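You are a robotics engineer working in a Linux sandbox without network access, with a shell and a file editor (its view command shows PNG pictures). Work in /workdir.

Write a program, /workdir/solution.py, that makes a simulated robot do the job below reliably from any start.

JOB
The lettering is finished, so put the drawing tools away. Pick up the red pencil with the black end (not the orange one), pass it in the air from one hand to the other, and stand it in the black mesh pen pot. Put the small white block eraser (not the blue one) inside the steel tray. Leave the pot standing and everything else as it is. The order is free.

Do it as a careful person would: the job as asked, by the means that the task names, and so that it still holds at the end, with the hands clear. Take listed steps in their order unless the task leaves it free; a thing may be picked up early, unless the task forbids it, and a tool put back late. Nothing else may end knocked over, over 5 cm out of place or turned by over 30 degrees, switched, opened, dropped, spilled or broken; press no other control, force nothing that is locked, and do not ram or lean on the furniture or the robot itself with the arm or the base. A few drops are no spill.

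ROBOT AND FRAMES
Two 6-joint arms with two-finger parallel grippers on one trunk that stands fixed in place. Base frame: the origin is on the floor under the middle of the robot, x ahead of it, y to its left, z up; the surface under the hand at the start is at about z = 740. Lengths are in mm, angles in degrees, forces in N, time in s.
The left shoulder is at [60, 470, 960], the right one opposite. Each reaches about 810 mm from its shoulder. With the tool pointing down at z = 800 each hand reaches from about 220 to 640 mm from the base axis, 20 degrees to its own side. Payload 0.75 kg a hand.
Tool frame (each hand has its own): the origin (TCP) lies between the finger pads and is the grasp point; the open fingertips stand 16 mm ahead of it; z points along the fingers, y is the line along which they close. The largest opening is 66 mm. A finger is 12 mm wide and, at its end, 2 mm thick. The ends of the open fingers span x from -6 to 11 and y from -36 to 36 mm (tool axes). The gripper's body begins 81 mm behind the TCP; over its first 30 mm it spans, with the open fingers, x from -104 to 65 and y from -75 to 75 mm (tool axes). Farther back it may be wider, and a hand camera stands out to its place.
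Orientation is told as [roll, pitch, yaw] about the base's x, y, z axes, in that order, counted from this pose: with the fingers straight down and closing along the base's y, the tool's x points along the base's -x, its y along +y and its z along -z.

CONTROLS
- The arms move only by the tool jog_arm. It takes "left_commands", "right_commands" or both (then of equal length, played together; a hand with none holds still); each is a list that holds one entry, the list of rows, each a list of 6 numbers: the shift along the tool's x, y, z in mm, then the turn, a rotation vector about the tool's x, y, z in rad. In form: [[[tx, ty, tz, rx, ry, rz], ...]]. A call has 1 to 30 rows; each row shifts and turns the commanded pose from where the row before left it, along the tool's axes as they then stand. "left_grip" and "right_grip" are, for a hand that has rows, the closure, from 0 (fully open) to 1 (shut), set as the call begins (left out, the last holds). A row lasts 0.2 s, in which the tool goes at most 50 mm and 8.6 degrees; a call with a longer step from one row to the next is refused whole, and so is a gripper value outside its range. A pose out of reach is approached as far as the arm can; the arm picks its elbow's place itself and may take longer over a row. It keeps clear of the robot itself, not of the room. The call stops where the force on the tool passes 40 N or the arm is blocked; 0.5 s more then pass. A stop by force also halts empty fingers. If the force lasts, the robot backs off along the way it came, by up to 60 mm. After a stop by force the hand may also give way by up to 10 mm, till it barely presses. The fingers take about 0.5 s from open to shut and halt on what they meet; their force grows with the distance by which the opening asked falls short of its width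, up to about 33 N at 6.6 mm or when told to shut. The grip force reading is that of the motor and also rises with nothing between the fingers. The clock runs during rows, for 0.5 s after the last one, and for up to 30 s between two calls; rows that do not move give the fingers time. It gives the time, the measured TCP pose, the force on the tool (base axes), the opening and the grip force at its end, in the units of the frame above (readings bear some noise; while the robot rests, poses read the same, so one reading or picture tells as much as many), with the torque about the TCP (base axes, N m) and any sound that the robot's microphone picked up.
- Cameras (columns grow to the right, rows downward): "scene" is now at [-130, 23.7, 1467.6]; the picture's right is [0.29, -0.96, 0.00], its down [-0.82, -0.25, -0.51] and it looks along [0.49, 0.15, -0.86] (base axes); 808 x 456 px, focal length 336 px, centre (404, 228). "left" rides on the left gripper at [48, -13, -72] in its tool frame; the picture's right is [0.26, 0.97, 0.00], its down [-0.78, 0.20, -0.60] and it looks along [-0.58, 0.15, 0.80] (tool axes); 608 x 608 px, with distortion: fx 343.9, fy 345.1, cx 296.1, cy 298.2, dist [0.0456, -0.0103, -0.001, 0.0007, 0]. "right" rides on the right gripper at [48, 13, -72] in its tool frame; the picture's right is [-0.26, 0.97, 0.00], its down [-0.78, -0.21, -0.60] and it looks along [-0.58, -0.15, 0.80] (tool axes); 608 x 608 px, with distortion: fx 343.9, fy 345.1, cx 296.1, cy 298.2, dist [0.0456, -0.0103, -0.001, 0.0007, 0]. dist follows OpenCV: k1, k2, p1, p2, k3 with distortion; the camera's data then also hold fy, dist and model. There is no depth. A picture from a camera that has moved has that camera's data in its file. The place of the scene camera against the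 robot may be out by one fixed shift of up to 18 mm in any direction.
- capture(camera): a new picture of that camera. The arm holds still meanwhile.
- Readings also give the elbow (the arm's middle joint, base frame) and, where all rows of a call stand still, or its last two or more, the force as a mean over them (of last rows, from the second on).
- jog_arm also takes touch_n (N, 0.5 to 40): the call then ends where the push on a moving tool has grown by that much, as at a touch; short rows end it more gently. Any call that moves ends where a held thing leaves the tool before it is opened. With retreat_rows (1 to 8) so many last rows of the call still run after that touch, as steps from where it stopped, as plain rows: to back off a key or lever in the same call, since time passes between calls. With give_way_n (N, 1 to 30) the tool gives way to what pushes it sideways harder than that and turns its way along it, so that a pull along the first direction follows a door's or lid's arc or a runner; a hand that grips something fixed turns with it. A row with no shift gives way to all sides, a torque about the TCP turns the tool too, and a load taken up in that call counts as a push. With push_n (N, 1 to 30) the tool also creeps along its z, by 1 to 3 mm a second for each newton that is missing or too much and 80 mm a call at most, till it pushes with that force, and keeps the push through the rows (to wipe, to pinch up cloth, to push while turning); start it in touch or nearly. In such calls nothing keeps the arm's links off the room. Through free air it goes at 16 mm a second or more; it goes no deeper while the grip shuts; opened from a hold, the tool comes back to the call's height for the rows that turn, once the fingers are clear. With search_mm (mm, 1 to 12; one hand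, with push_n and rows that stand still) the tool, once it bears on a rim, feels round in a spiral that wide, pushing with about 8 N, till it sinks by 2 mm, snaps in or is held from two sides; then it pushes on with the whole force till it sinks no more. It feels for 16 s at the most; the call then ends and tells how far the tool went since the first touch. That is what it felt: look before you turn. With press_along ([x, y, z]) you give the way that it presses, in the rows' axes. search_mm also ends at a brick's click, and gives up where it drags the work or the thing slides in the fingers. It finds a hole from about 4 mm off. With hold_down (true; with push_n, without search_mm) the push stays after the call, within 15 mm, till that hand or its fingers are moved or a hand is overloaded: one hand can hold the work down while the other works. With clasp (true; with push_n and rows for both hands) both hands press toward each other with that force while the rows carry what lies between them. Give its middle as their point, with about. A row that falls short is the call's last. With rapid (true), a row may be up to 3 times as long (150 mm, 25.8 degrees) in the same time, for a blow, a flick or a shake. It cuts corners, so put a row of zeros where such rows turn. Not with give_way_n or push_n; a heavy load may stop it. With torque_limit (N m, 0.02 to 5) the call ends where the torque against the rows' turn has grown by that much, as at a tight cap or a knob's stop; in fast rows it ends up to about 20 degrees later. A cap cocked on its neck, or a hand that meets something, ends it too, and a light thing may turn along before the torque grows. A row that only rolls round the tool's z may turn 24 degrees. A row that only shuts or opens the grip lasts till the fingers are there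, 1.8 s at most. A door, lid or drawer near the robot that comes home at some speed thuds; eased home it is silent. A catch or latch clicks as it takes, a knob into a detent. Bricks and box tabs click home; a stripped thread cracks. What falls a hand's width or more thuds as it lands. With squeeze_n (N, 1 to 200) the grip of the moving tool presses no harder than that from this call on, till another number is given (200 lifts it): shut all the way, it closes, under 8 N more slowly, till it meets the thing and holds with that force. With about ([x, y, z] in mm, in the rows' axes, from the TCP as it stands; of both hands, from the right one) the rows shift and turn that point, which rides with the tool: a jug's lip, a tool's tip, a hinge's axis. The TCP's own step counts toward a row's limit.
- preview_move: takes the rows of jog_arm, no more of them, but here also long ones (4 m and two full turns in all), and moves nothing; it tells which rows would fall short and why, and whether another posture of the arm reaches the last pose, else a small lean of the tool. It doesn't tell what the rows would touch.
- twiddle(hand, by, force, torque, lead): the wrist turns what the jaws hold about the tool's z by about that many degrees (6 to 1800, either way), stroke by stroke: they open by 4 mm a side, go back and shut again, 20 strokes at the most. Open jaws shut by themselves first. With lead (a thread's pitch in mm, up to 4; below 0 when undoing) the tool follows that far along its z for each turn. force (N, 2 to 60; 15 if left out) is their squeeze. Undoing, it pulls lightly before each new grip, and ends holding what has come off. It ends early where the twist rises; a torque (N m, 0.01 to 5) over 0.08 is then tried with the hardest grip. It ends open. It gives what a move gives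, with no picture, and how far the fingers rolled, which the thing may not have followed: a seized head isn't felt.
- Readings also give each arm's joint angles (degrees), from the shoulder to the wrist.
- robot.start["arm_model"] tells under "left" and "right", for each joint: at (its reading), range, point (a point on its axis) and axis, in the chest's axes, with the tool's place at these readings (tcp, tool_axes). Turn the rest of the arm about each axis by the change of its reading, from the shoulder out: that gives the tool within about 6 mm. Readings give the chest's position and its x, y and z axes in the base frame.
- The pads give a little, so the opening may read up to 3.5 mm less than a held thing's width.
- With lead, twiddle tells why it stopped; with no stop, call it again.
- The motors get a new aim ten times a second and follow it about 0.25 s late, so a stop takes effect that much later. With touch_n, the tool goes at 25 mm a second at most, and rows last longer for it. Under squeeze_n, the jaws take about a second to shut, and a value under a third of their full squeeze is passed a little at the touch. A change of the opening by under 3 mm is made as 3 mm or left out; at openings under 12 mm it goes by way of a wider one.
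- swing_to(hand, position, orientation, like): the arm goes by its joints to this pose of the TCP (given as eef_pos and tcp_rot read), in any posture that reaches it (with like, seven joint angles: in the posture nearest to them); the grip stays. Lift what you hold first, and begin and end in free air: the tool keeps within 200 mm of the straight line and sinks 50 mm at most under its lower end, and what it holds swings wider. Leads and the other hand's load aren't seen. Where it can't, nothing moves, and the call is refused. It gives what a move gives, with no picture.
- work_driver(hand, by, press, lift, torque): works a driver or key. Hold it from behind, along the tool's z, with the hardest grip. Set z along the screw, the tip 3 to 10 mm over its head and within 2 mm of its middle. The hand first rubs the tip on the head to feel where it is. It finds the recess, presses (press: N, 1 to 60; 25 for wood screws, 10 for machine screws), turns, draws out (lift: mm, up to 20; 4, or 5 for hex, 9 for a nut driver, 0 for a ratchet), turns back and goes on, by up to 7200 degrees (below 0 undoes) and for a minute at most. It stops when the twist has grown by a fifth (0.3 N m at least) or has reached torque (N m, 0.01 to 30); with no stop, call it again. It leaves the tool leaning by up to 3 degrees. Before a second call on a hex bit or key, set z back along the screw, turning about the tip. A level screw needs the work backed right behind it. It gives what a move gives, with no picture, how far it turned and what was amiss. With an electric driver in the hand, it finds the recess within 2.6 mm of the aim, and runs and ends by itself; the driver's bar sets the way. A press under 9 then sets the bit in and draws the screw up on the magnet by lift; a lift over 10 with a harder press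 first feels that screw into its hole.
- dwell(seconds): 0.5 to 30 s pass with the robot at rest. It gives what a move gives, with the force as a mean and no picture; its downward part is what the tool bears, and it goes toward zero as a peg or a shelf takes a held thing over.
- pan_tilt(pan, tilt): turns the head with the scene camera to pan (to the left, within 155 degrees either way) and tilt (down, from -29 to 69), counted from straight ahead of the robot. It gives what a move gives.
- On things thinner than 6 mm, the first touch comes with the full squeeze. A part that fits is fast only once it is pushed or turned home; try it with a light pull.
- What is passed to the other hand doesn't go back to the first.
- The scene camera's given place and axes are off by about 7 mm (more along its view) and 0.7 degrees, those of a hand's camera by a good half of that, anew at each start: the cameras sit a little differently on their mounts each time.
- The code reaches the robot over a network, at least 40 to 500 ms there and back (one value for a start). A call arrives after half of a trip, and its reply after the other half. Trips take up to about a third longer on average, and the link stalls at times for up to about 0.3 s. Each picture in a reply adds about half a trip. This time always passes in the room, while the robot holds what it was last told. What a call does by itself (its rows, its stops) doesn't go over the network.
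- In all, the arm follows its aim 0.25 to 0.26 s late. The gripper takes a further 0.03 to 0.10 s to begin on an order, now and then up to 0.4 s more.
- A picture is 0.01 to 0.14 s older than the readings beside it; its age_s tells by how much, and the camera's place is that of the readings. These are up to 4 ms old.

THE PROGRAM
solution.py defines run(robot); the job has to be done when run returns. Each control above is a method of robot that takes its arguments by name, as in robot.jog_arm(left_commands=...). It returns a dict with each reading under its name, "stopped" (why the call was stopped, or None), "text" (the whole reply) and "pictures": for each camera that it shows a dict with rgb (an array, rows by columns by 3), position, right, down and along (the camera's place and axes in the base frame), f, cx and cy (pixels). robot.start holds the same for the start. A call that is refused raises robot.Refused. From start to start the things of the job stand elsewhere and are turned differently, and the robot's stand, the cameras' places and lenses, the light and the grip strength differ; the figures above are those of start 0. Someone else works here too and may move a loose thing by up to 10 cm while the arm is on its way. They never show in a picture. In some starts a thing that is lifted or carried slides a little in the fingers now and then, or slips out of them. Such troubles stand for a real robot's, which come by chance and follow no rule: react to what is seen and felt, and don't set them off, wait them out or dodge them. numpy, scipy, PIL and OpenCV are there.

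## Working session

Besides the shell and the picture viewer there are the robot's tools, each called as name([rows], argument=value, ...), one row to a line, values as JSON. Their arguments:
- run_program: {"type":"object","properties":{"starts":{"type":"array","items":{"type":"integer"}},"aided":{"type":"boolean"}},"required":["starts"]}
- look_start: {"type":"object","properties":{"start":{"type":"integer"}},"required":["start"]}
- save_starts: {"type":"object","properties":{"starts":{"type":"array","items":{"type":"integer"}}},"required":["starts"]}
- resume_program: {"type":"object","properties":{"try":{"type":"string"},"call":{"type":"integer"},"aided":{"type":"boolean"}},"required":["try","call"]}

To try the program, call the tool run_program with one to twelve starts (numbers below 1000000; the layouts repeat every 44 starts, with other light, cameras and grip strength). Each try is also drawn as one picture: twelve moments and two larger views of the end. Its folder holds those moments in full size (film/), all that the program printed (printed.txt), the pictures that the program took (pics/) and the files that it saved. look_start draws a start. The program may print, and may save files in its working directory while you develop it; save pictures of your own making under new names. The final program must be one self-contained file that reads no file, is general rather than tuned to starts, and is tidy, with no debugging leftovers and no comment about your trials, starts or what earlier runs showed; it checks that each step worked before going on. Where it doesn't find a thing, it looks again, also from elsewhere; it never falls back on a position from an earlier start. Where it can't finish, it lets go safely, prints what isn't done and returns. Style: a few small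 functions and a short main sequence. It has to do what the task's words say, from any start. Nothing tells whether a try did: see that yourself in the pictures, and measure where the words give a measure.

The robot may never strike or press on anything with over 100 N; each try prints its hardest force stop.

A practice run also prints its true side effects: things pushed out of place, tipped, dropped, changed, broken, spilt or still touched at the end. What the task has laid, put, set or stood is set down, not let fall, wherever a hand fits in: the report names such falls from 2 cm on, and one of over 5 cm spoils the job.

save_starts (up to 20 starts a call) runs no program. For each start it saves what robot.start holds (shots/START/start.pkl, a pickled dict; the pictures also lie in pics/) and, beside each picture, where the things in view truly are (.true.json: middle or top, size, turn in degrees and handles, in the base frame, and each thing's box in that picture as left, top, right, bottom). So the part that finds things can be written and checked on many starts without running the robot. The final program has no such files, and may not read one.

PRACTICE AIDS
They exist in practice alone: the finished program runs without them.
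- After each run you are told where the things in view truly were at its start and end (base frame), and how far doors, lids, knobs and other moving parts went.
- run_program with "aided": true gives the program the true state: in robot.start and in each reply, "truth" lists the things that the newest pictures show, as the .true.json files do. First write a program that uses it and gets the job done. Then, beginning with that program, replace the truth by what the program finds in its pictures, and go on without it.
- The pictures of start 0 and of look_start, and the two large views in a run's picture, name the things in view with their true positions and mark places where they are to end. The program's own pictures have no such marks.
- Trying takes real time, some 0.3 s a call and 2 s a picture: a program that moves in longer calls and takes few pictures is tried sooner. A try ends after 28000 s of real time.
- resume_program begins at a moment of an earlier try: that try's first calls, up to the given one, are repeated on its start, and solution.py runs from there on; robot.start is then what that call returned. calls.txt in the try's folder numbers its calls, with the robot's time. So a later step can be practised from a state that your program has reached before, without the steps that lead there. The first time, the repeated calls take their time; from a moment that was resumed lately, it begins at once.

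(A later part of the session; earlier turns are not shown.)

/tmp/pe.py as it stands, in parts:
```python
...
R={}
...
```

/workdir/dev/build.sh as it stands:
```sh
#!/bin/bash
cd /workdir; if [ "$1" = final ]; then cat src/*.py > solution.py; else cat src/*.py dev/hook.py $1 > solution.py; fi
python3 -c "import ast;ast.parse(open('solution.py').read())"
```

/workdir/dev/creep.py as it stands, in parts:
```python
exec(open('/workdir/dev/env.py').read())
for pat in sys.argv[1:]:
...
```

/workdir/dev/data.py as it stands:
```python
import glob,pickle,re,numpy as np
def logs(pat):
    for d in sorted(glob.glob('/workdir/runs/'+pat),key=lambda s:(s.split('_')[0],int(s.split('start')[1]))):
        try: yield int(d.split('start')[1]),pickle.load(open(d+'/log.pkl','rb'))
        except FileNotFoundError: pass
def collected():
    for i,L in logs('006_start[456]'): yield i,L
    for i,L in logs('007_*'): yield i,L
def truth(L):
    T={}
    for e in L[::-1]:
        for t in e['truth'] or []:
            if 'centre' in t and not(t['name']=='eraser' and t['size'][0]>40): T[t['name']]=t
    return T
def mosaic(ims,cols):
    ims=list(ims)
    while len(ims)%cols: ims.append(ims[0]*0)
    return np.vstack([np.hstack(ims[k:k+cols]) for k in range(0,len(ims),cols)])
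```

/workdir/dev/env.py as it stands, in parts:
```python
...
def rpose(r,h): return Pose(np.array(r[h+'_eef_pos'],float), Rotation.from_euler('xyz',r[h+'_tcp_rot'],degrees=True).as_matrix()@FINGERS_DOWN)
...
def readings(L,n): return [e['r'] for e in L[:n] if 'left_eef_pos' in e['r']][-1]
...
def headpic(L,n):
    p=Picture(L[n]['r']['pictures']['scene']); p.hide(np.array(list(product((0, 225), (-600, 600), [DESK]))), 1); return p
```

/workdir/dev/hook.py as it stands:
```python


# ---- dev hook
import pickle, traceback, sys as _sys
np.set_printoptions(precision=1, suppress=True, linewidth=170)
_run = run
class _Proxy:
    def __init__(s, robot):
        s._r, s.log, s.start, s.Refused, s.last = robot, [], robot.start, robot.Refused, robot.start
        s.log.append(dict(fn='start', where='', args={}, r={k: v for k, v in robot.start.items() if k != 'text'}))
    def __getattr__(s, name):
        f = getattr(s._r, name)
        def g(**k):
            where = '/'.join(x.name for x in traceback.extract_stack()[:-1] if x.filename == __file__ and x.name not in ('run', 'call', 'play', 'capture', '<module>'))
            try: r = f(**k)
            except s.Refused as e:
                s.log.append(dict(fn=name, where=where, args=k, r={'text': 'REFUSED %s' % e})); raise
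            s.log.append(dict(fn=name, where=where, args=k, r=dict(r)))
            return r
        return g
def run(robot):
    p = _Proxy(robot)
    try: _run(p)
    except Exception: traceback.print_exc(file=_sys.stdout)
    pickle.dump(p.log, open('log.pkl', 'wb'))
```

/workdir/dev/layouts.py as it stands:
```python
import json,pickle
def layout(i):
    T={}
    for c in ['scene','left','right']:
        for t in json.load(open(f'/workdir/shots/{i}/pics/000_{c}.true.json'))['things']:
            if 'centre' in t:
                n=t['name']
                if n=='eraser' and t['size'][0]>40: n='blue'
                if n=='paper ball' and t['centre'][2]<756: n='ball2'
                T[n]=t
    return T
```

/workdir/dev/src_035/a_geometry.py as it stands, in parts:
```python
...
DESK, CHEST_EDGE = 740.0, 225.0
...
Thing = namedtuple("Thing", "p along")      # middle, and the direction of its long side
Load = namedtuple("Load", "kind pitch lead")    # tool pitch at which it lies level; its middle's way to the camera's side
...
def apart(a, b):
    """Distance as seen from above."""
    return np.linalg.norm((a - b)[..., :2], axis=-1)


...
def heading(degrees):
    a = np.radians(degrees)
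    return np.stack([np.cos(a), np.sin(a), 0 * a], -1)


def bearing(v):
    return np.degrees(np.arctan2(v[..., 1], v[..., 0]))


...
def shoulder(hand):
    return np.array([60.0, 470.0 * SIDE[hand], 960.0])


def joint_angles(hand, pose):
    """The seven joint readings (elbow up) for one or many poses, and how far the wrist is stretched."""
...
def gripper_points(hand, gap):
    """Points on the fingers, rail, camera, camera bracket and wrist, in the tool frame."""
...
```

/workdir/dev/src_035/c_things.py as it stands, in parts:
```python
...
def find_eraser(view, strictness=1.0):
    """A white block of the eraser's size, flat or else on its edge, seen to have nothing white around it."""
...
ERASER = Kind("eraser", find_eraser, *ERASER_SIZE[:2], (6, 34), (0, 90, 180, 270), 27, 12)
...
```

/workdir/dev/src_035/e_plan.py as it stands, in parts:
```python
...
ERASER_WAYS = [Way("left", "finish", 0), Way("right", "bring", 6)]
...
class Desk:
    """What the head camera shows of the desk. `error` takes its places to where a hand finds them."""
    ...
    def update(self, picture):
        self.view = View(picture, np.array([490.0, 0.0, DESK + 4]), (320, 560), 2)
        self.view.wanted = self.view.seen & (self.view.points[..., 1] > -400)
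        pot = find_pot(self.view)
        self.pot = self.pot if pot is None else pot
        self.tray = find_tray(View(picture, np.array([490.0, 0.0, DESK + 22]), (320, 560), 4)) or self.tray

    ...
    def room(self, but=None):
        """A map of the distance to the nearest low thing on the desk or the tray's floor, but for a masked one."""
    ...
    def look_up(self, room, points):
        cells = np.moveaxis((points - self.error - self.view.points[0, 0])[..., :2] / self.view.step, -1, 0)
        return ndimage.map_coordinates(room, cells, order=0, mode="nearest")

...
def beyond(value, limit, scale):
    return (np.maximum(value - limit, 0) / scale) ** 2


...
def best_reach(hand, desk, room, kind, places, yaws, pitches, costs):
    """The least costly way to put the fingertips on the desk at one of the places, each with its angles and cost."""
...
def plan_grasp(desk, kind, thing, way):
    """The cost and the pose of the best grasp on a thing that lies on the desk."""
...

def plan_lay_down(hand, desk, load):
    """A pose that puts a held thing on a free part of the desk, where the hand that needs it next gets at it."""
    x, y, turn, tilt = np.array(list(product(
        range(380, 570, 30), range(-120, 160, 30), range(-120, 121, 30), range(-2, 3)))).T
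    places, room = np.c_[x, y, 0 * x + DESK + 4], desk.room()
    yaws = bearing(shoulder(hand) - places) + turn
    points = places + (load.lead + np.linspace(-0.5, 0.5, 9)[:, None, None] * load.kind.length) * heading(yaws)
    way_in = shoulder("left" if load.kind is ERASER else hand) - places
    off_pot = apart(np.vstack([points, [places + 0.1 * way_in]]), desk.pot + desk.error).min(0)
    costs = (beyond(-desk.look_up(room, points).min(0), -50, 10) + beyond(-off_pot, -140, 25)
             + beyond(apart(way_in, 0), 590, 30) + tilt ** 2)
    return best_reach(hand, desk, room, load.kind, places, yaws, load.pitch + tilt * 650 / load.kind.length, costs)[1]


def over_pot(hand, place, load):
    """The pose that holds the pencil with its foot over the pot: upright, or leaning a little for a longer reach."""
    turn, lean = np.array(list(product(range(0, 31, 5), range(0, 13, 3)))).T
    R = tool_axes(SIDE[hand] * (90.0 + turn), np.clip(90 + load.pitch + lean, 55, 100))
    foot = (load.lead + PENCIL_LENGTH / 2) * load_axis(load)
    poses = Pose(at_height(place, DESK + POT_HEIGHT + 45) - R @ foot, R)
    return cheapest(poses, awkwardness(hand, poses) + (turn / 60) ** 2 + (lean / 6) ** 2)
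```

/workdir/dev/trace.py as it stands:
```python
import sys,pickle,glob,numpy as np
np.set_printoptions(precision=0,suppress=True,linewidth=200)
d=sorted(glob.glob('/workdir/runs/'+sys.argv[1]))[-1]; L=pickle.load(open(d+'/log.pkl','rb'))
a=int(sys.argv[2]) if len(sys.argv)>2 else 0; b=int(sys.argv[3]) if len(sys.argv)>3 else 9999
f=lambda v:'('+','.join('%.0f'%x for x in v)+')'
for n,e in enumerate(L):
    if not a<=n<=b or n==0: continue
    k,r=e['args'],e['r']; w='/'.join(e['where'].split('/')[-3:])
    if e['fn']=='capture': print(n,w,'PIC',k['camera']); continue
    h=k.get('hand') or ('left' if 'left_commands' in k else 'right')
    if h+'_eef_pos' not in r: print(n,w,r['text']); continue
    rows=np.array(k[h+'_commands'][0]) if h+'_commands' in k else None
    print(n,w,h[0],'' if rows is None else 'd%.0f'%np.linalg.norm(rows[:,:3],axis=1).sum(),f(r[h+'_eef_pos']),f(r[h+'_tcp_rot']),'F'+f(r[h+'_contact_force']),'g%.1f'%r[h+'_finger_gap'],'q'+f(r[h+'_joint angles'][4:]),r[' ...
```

```bash
cd /workdir && cat > dev/laydown.py <<'E'
exec(open('/workdir/dev/env.py').read())
import types
src=open('/workdir/src/e_plan.py').read()
cases=[]
for pat in ['025_*','026_*','031_*','035_*']:
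    for i,L in logs(pat):
        S=[n for n,e in enumerate(L) if e['fn']=='capture' and 'survey' in e['where'] and e['args']['camera']=='scene']
        N=[n for n,e in enumerate(L) if 'put_eraser_away/lay_down/travel' in e['where']]
        if N:
            r=readings(L,N[0]); pitch=np.degrees(np.arcsin(-rpose(r,'right').R[2,0]))
            cases.append((i,headpic(L,S[0]),pitch))
def one(c):
    i,pic,pitch=c
    d=Desk(); d.update(pic); e=find_eraser(d.view,.8)
    s='%3d %2d p%3.0f'%(i,i%44,pitch)
    for name,f in V.items():
        P=f('right',d,Load(ERASER,pitch,0)); q,st=joint_angles('right',P)
        pts=P.p+gripper_points('right',32)@P.R.T; off=np.maximum(apart(pts,d.pot)-40,pts[:,2]-838).min()
        cs=[]
        for a in (0,20,-20,45):
            th=Thing(P.p+12*P.R[:,2],heading(bearing(P.R[:,0])+a)); cs.append(plan_grasp(d,ERASER,th,ERASER_WAYS[0])[0])
        s+=' | (%3.0f,%4.0f) p%3.0f s%3.0f b%2.0f pot%3.0f L %s'%(P.p[0],P.p[1],np.degrees(np.arcsin(-P.R[2,0])),st,q[5],off,' '.join('%4.1f'%c for c in cs))
    return s
def variant(*subs):
    s=src[src.index('def plan_lay_down'):src.index('def over_pot')]
    for a,b in subs:
        assert a in s,a
        s=s.replace(a,b)
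    g=dict(globals()); exec(s,g); return g['plan_lay_down']
V={'old':variant(),'new':variant(('beyond(apart(way_in, 0), 590, 30)','beyond(apart(way_in, 0), 580, 18)'))}
from multiprocessing import Pool
with Pool(2) as P: print('\n'.join(P.map(one,cases)))
E
python3 dev/laydown.py
```

```text
176  0 p 25 | (375, -92) p 25 s421 b24 pot 35 L  9.3 13.9  8.2 13.2 | (381, -65) p 25 s461 b36 pot 27 L  9.3 19.7  8.4 13.3
177  1 p 36 | (378,  -3) p 16 s510 b40 pot 41 L  0.8  0.3  0.9  0.1 | (378,  -3) p 16 s510 b40 pot 41 L  0.8  0.3  0.9  0.1
179  3 p-28 | (374,  59) p-28 s556 b50 pot 34 L  0.1  0.2  0.0  0.3 | (374,  59) p-28 s556 b50 pot 34 L  0.1  0.2  0.0  0.3
192 16 p-25 | (375,  59) p-25 s560 b51 pot 24 L  0.3  0.5  0.2  0.3 | (375,  59) p-25 s560 b51 pot 24 L  0.3  0.5  0.2  0.3
194 18 p-29 | (374,  59) p-29 s555 b50 pot 35 L  0.6  0.6  0.1  0.4 | (374,  59) p-29 s555 b50 pot 35 L  0.6  0.6  0.1  0.4
203 27 p  2 | (379,  -1) p  2 s546 b57 pot 33 L  0.1  0.1  0.5  0.2 | (379,  -1) p  2 s546 b57 pot 33 L  0.1  0.1  0.5  0.2
222  2 p  2 | (380, -30) p  2 s536 b59 pot 39 L  1.4  0.9  1.3  0.5 | (380, -30) p  2 s536 b59 pot 39 L  1.4  0.9  1.3  0.5
223  3 p-24 | (375,  59) p-24 s561 b52 pot 34 L  0.1  0.2  0.0  0.3 | (375,  59) p-24 s561 b52 pot 34 L  0.1  0.2  0.0  0.3
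236 16 p-30 | (374,  87) p-30 s560 b44 pot 33 L  0.1  0.2  0.0  0.3 | (374,  87) p-30 s560 b44 pot 33 L  0.1  0.2  0.0  0.3
238 18 p 26 | (375,  57) p 26 s541 b41 pot 31 L  0.4  0.4  0.2  0.5 | (375,  57) p 26 s541 b41 pot 31 L  0.4  0.4  0.2  0.5
248 28 p 10 | (439, -32) p 10 s546 b54 pot 31 L  3.7  2.6  2.2  1.4 | (437,  55) p 30 s548 b31 pot 35 L  0.8  0.3  0.9  0.1
250 30 p 26 | (379, -60) p  6 s501 b50 pot 38 L  2.9  4.1  2.6  2.6 | (379, -35) p 26 s466 b29 pot 35 L  4.1  3.3  6.1  6.2
254 34 p 34 | (406,  84) p 34 s543 b25 pot 40 L  0.2  0.1  0.3  0.0 | (406,  84) p 34 s543 b25 pot 40 L  0.2  0.1  0.3  0.0
362 10 p 21 | (468,  -4) p 21 s549 b42 pot 30 L  2.1  2.8  1.9  1.5 | (378,  86) p 21 s569 b47 pot 24 L  0.5  0.4  0.4  0.0
364 12 p 22 | (469,  -4) p 22 s557 b48 pot 33 L  2.0  1.3  2.5  0.9 | (439,  25) p 22 s553 b44 pot 23 L  1.4  0.8  1.4  0.3
367 15 p 18 | (437,  27) p 18 s562 b48 pot 26 L  1.2  1.2  0.8  1.1 | (437,  27) p 18 s562 b48 pot 26 L  1.2  1.2  0.8  1.1
385 33 p 15 | (439,  -3) p 15 s552 b50 pot 22 L  2.3  1.6  1.6  0.7 | (466,  55) p 35 s550 b26 pot 33 L  1.2  0.9  1.2  0.3
382 30 p 26 | (379, -60) p  5 s503 b50 pot 35 L  3.8  4.2  3.1  3.0 | (379, -35) p 26 s467 b29 pot 34 L  3.8  3.6  7.0  6.9
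396  0 p 26 | (382,-125) p 26 s436 b40 pot 35 L 27.7 41.4 28.7 39.8 | (379, -95) p 26 s420 b23 pot 27 L 52.1 34.6 56.2 82.9
```

```bash
cd /workdir && cat > dev/laydown2.py <<'E'
exec(open('/workdir/dev/env.py').read())
for i,L in logs('035_start396'):
    d=Desk(); d.update(headpic(L,4)); print(d.pot,d.tray)
    load=Load(ERASER,26.,0); hand='right'; room=d.room()
    for x in range(380,570,30):
        row=[]
        for y in range(-120,160,30):
            turn,tilt=np.array(list(product(range(-120,121,30),range(-2,3)))).T
            places=np.tile([x,y,DESK+4],(len(turn),1)).astype(float); yaws=bearing(shoulder(hand)-places)+turn
            c,P=best_reach(hand,d,room,ERASER,places,yaws,load.pitch+tilt*650/32,tilt**2.)
            cl=min(plan_grasp(d,ERASER,Thing(places[0],heading(a)),ERASER_WAYS[0])[0] for a in (0,45))
            row.append('%5.1f/%5.1f/%3.0f'%(min(c,999),min(cl,999),d.look_up(room,places[:1])[0]))
        print(x,' '.join(row))
E
python3 dev/laydown2.py
```

```text
[392.   6. 740.] Thing(p=array([354., 240., 762.]), along=array([1. , 0.3, 0. ]))
380   1.5/ 26.8/ 55   1.9/ 38.2/ 42   4.3/ 83.2/ 27  71.3/120.7/  0 157.0/162.1/  0 168.2/106.1/  0 147.9/  8.7/ 16  65.1/  4.0/ 45  61.8/  2.1/ 47  42.3/  3.4/ 18
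410   1.4/ 66.8/ 35   3.5/119.0/ 13   7.7/189.8/ 19  49.5/184.6/  0 194.7/171.0/  0 175.7/ 90.0/  0 303.7/  8.4/ 15 195.5/  3.4/ 44 175.6/  1.6/ 53 134.1/  2.4/ 24
440   1.3/109.0/ 28   4.2/115.8/  0   7.7/239.5/  0  12.2/165.0/  4  93.4/124.5/  0 230.6/ 23.3/  4 302.4/  3.5/ 23 215.3/  1.8/ 52 257.3/  0.6/ 56 140.9/  2.2/ 31
470   1.3/113.2/ 36   3.5/148.5/ 17   5.9/173.2/ 12   9.0/100.2/ 32  28.1/ 30.6/ 28  81.8/  9.1/ 32 164.3/  3.2/ 42 292.9/  1.3/ 63 195.1/  0.3/ 46 215.2/  1.2/ 16
500   1.1/151.3/ 25   2.5/136.6/ 21   5.7/ 77.9/ 18   7.8/ 62.2/ 33  21.9/ 13.6/ 14  42.4/  4.4/ 10 127.2/  2.1/ 38 217.3/  0.9/ 68 159.8/  0.5/ 52 337.3/  1.0/ 28
530   2.1/412.5/  0   2.4/101.6/  0   4.1/ 55.5/  0   5.3/ 27.5/ 26  18.6/ 11.2/ 21  24.0/  4.3/ 19  84.6/  2.6/ 42 115.4/  1.1/ 70 164.7/  0.5/ 71 467.6/  0.2/ 55
560   5.1/857.0/ 16   5.1/342.5/ 20   5.5/ 77.7/ 24   8.6/ 20.6/ 38  18.8/ 10.0/ 48  24.0/  4.6/ 47  65.0/  2.3/ 61 114.2/  1.6/ 83 280.4/  1.0/ 95 767.0/  0.5/ 78
```

```bash
cd /workdir && for s in 366 358 382; do echo == $s; python3 dev/trace.py 035_start$s 0 300 | grep -E 'lay_in_tray' -A2 | cut -c1-150 | head -14; done; python3 dev/sum.py '035_*'; python3 dev/replan.py '035_start382'; python3 dev/replan.py '026_start250'; cat runs/035_start382/printed.txt
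```

```text
== 366
22 lay_in_tray/travel/swing l  (411,204,928) (0,2,-27) F(13,-12,-3) g17.4 q(0,74,10) 
23 put_eraser_away/lay_in_tray/head_picture PIC scene
24 reach/move/jog l d93 (414,204,852) (-0,-2,-28) F(1,-2,4) g17.4 q(-0,57,9) 
25 reach/move/jog l d17 (412,206,834) (-0,-0,-27) F(1,-1,6) g17.4 q(0,56,9) 
--
27 lay_in_tray/set_down/touch_down l d0 (383,302,772) (-0,0,-27) F(-2,2,5) g17.4 q(0,39,0) 
28 lay_in_tray/set_down/touch_down l d0 (384,302,767) (-0,0,-27) F(-1,-0,10) g17.4 q(0,37,0) 
29 lay_in_tray/set_down/touch_down l d0 (385,302,767) (-0,-0,-27) F(0,0,10) g17.4 q(0,37,0) 
30 set_down/let_go/grip l d0 (384,302,765) (-0,0,-27) F(-0,-0,6) g29.3 q(0,37,0) 
31 rise/move/jog l d215 (382,304,963) (-0,2,-27) F(-0,-1,-9) g29.3 q(0,75,-0) 
== 358
22 lay_in_tray/travel/swing l  (380,152,926) (0,2,-37) F(15,-15,-1) g28.6 q(0,76,8) 
23 put_eraser_away/lay_in_tray/head_picture PIC scene
24 reach/move/jog l d91 (383,149,854) (-0,-2,-38) F(3,-2,5) g28.6 q(0,58,7) 
25 reach/move/jog l d19 (381,151,834) (-0,-0,-37) F(2,-2,6) g28.6 q(0,57,8) 
--
27 lay_in_tray/set_down/touch_down l d0 (352,247,772) (0,0,-38) F(0,-1,6) g28.6 q(0,39,-0) 
28 lay_in_tray/set_down/touch_down l d0 (352,247,770) (0,0,-38) F(-3,1,9) g28.6 q(0,38,-0) 
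29 set_down/let_go/grip l d0 (352,247,769) (0,0,-38) F(-3,2,4) g40.5 q(0,38,-0) 
30 rise/move/jog l d211 (349,248,964) (0,3,-38) F(-0,0,-9) g40.5 q(0,76,-0) 
== 382
51 lay_in_tray/travel/swing l  (372,219,931) (0,2,-29) F(12,-10,-2) g28.5 q(0,71,10) 
52 put_eraser_away/lay_in_tray/head_picture PIC scene
53 reach/move/jog l d96 (373,220,849) (-0,-1,-28) F(3,-2,6) g28.5 q(0,53,10) 
54 reach/move/jog l d14 (371,220,834) (0,-0,-28) F(2,-1,6) g28.5 q(0,52,11) 
--
56 lay_in_tray/set_down/touch_down l d0 (346,316,771) (-0,-0,-29) F(4,-2,6) g28.5 q(0,33,-1) 
57 lay_in_tray/set_down/touch_down l d0 (346,316,767) (-0,-0,-29) F(-0,0,11) g28.5 q(0,32,-1) 
58 lay_in_tray/set_down/touch_down l d0 (346,316,766) (-0,-0,-29) F(-0,0,8) g28.5 q(0,32,-1) 
59 set_down/let_go/grip l d0 (346,316,766) (-0,-1,-29) F(2,-0,2) g40.6 q(0,32,-1) 
60 rise/move/jog l d214 (343,317,966) (-0,2,-29) F(-1,-1,-9) g40.6 q(0,73,-1) 
358 19 z753; l29.6; 28 z770; 51 z763; r6.1; l1.7; l3.7; aim; aim; 97 z873
366 19 z757; l17.4; 29 z767; 50 HB PENCIL [2. 4. 0.]; 52 z756; r6.7; l0.0; l5.8; aim; aim; 95 z862
382 20 z764; r17.4; 27 z764; 48 z758; l28.8; 58 z766; 83 z757; 84 HB PENCIL [6. 8. 0.]; 84 STOP stopped in row 2 (right hand): the held thing left the tool; the commanded pose is now the; r0.0; r0.0; 107 z756; l5.9; r2.8; aim; 147 z895
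396 20 z754; r17.6; 27 z757; 50 z755; r17.2; 57 z759; 79 z757; r17.6; 85 z764; 107 z755; l28.3; 117 z764; 138 HB PENCIL [-4. -1.  0.]; 140 z754; 141 HB PENCIL [7. 2. 0.]; r6.9; l2.4; aim; 180 z872
382 7 e r hand-head [4. 8.] error [4. 8.] dang 12 cost 8.9 (8.5) askew 10 pitch 28
382 36 e l hand-head [ 8. 12.] error [ 8. 12.] dang 6 cost 2.6 (2.3) askew 85 pitch 16
382 69 p r hand-head [12.9  2.1] error [14.9  1.2] dang 5 cost 38.2 (23.5) askew 33 pitch 28
382 94 p l hand-head [28.9  4. ] error [29.   4.2] dang 1 cost 35.5 (33.4) askew 14 pitch 40
250 7 e r hand-head [14. -2.] error [14. -2.] dang 6 cost 9.0 (8.8) askew 10 pitch 28
250 35 e l hand-head [20.  4.] error [22.  4.] dang 6 cost 2.4 (2.4) askew 81 pitch 20
250 66 p r hand-head [18.4 -1.7] error [19.5 -1.8] dang 4 cost 36.6 (23.4) askew 33 pitch 28
250 88 p l hand-head [23.7  5.1] error [24.6  5.2] dang 2 cost 22.2 (21.8) askew 14 pitch 36
Setback: the pencil is not in the right hand
```

```bash
cd /workdir && dev/build.sh
tail -c 300 solution.py
```

```text
: 'REFUSED %s' % e})); raise
            s.log.append(dict(fn=name, where=where, args=k, r=dict(r)))
            return r
        return g
def run(robot):
    p = _Proxy(robot)
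    try: _run(p)
    except Exception: traceback.print_exc(file=_sys.stdout)
    pickle.dump(p.log, open('log.pkl', 'wb'))
```

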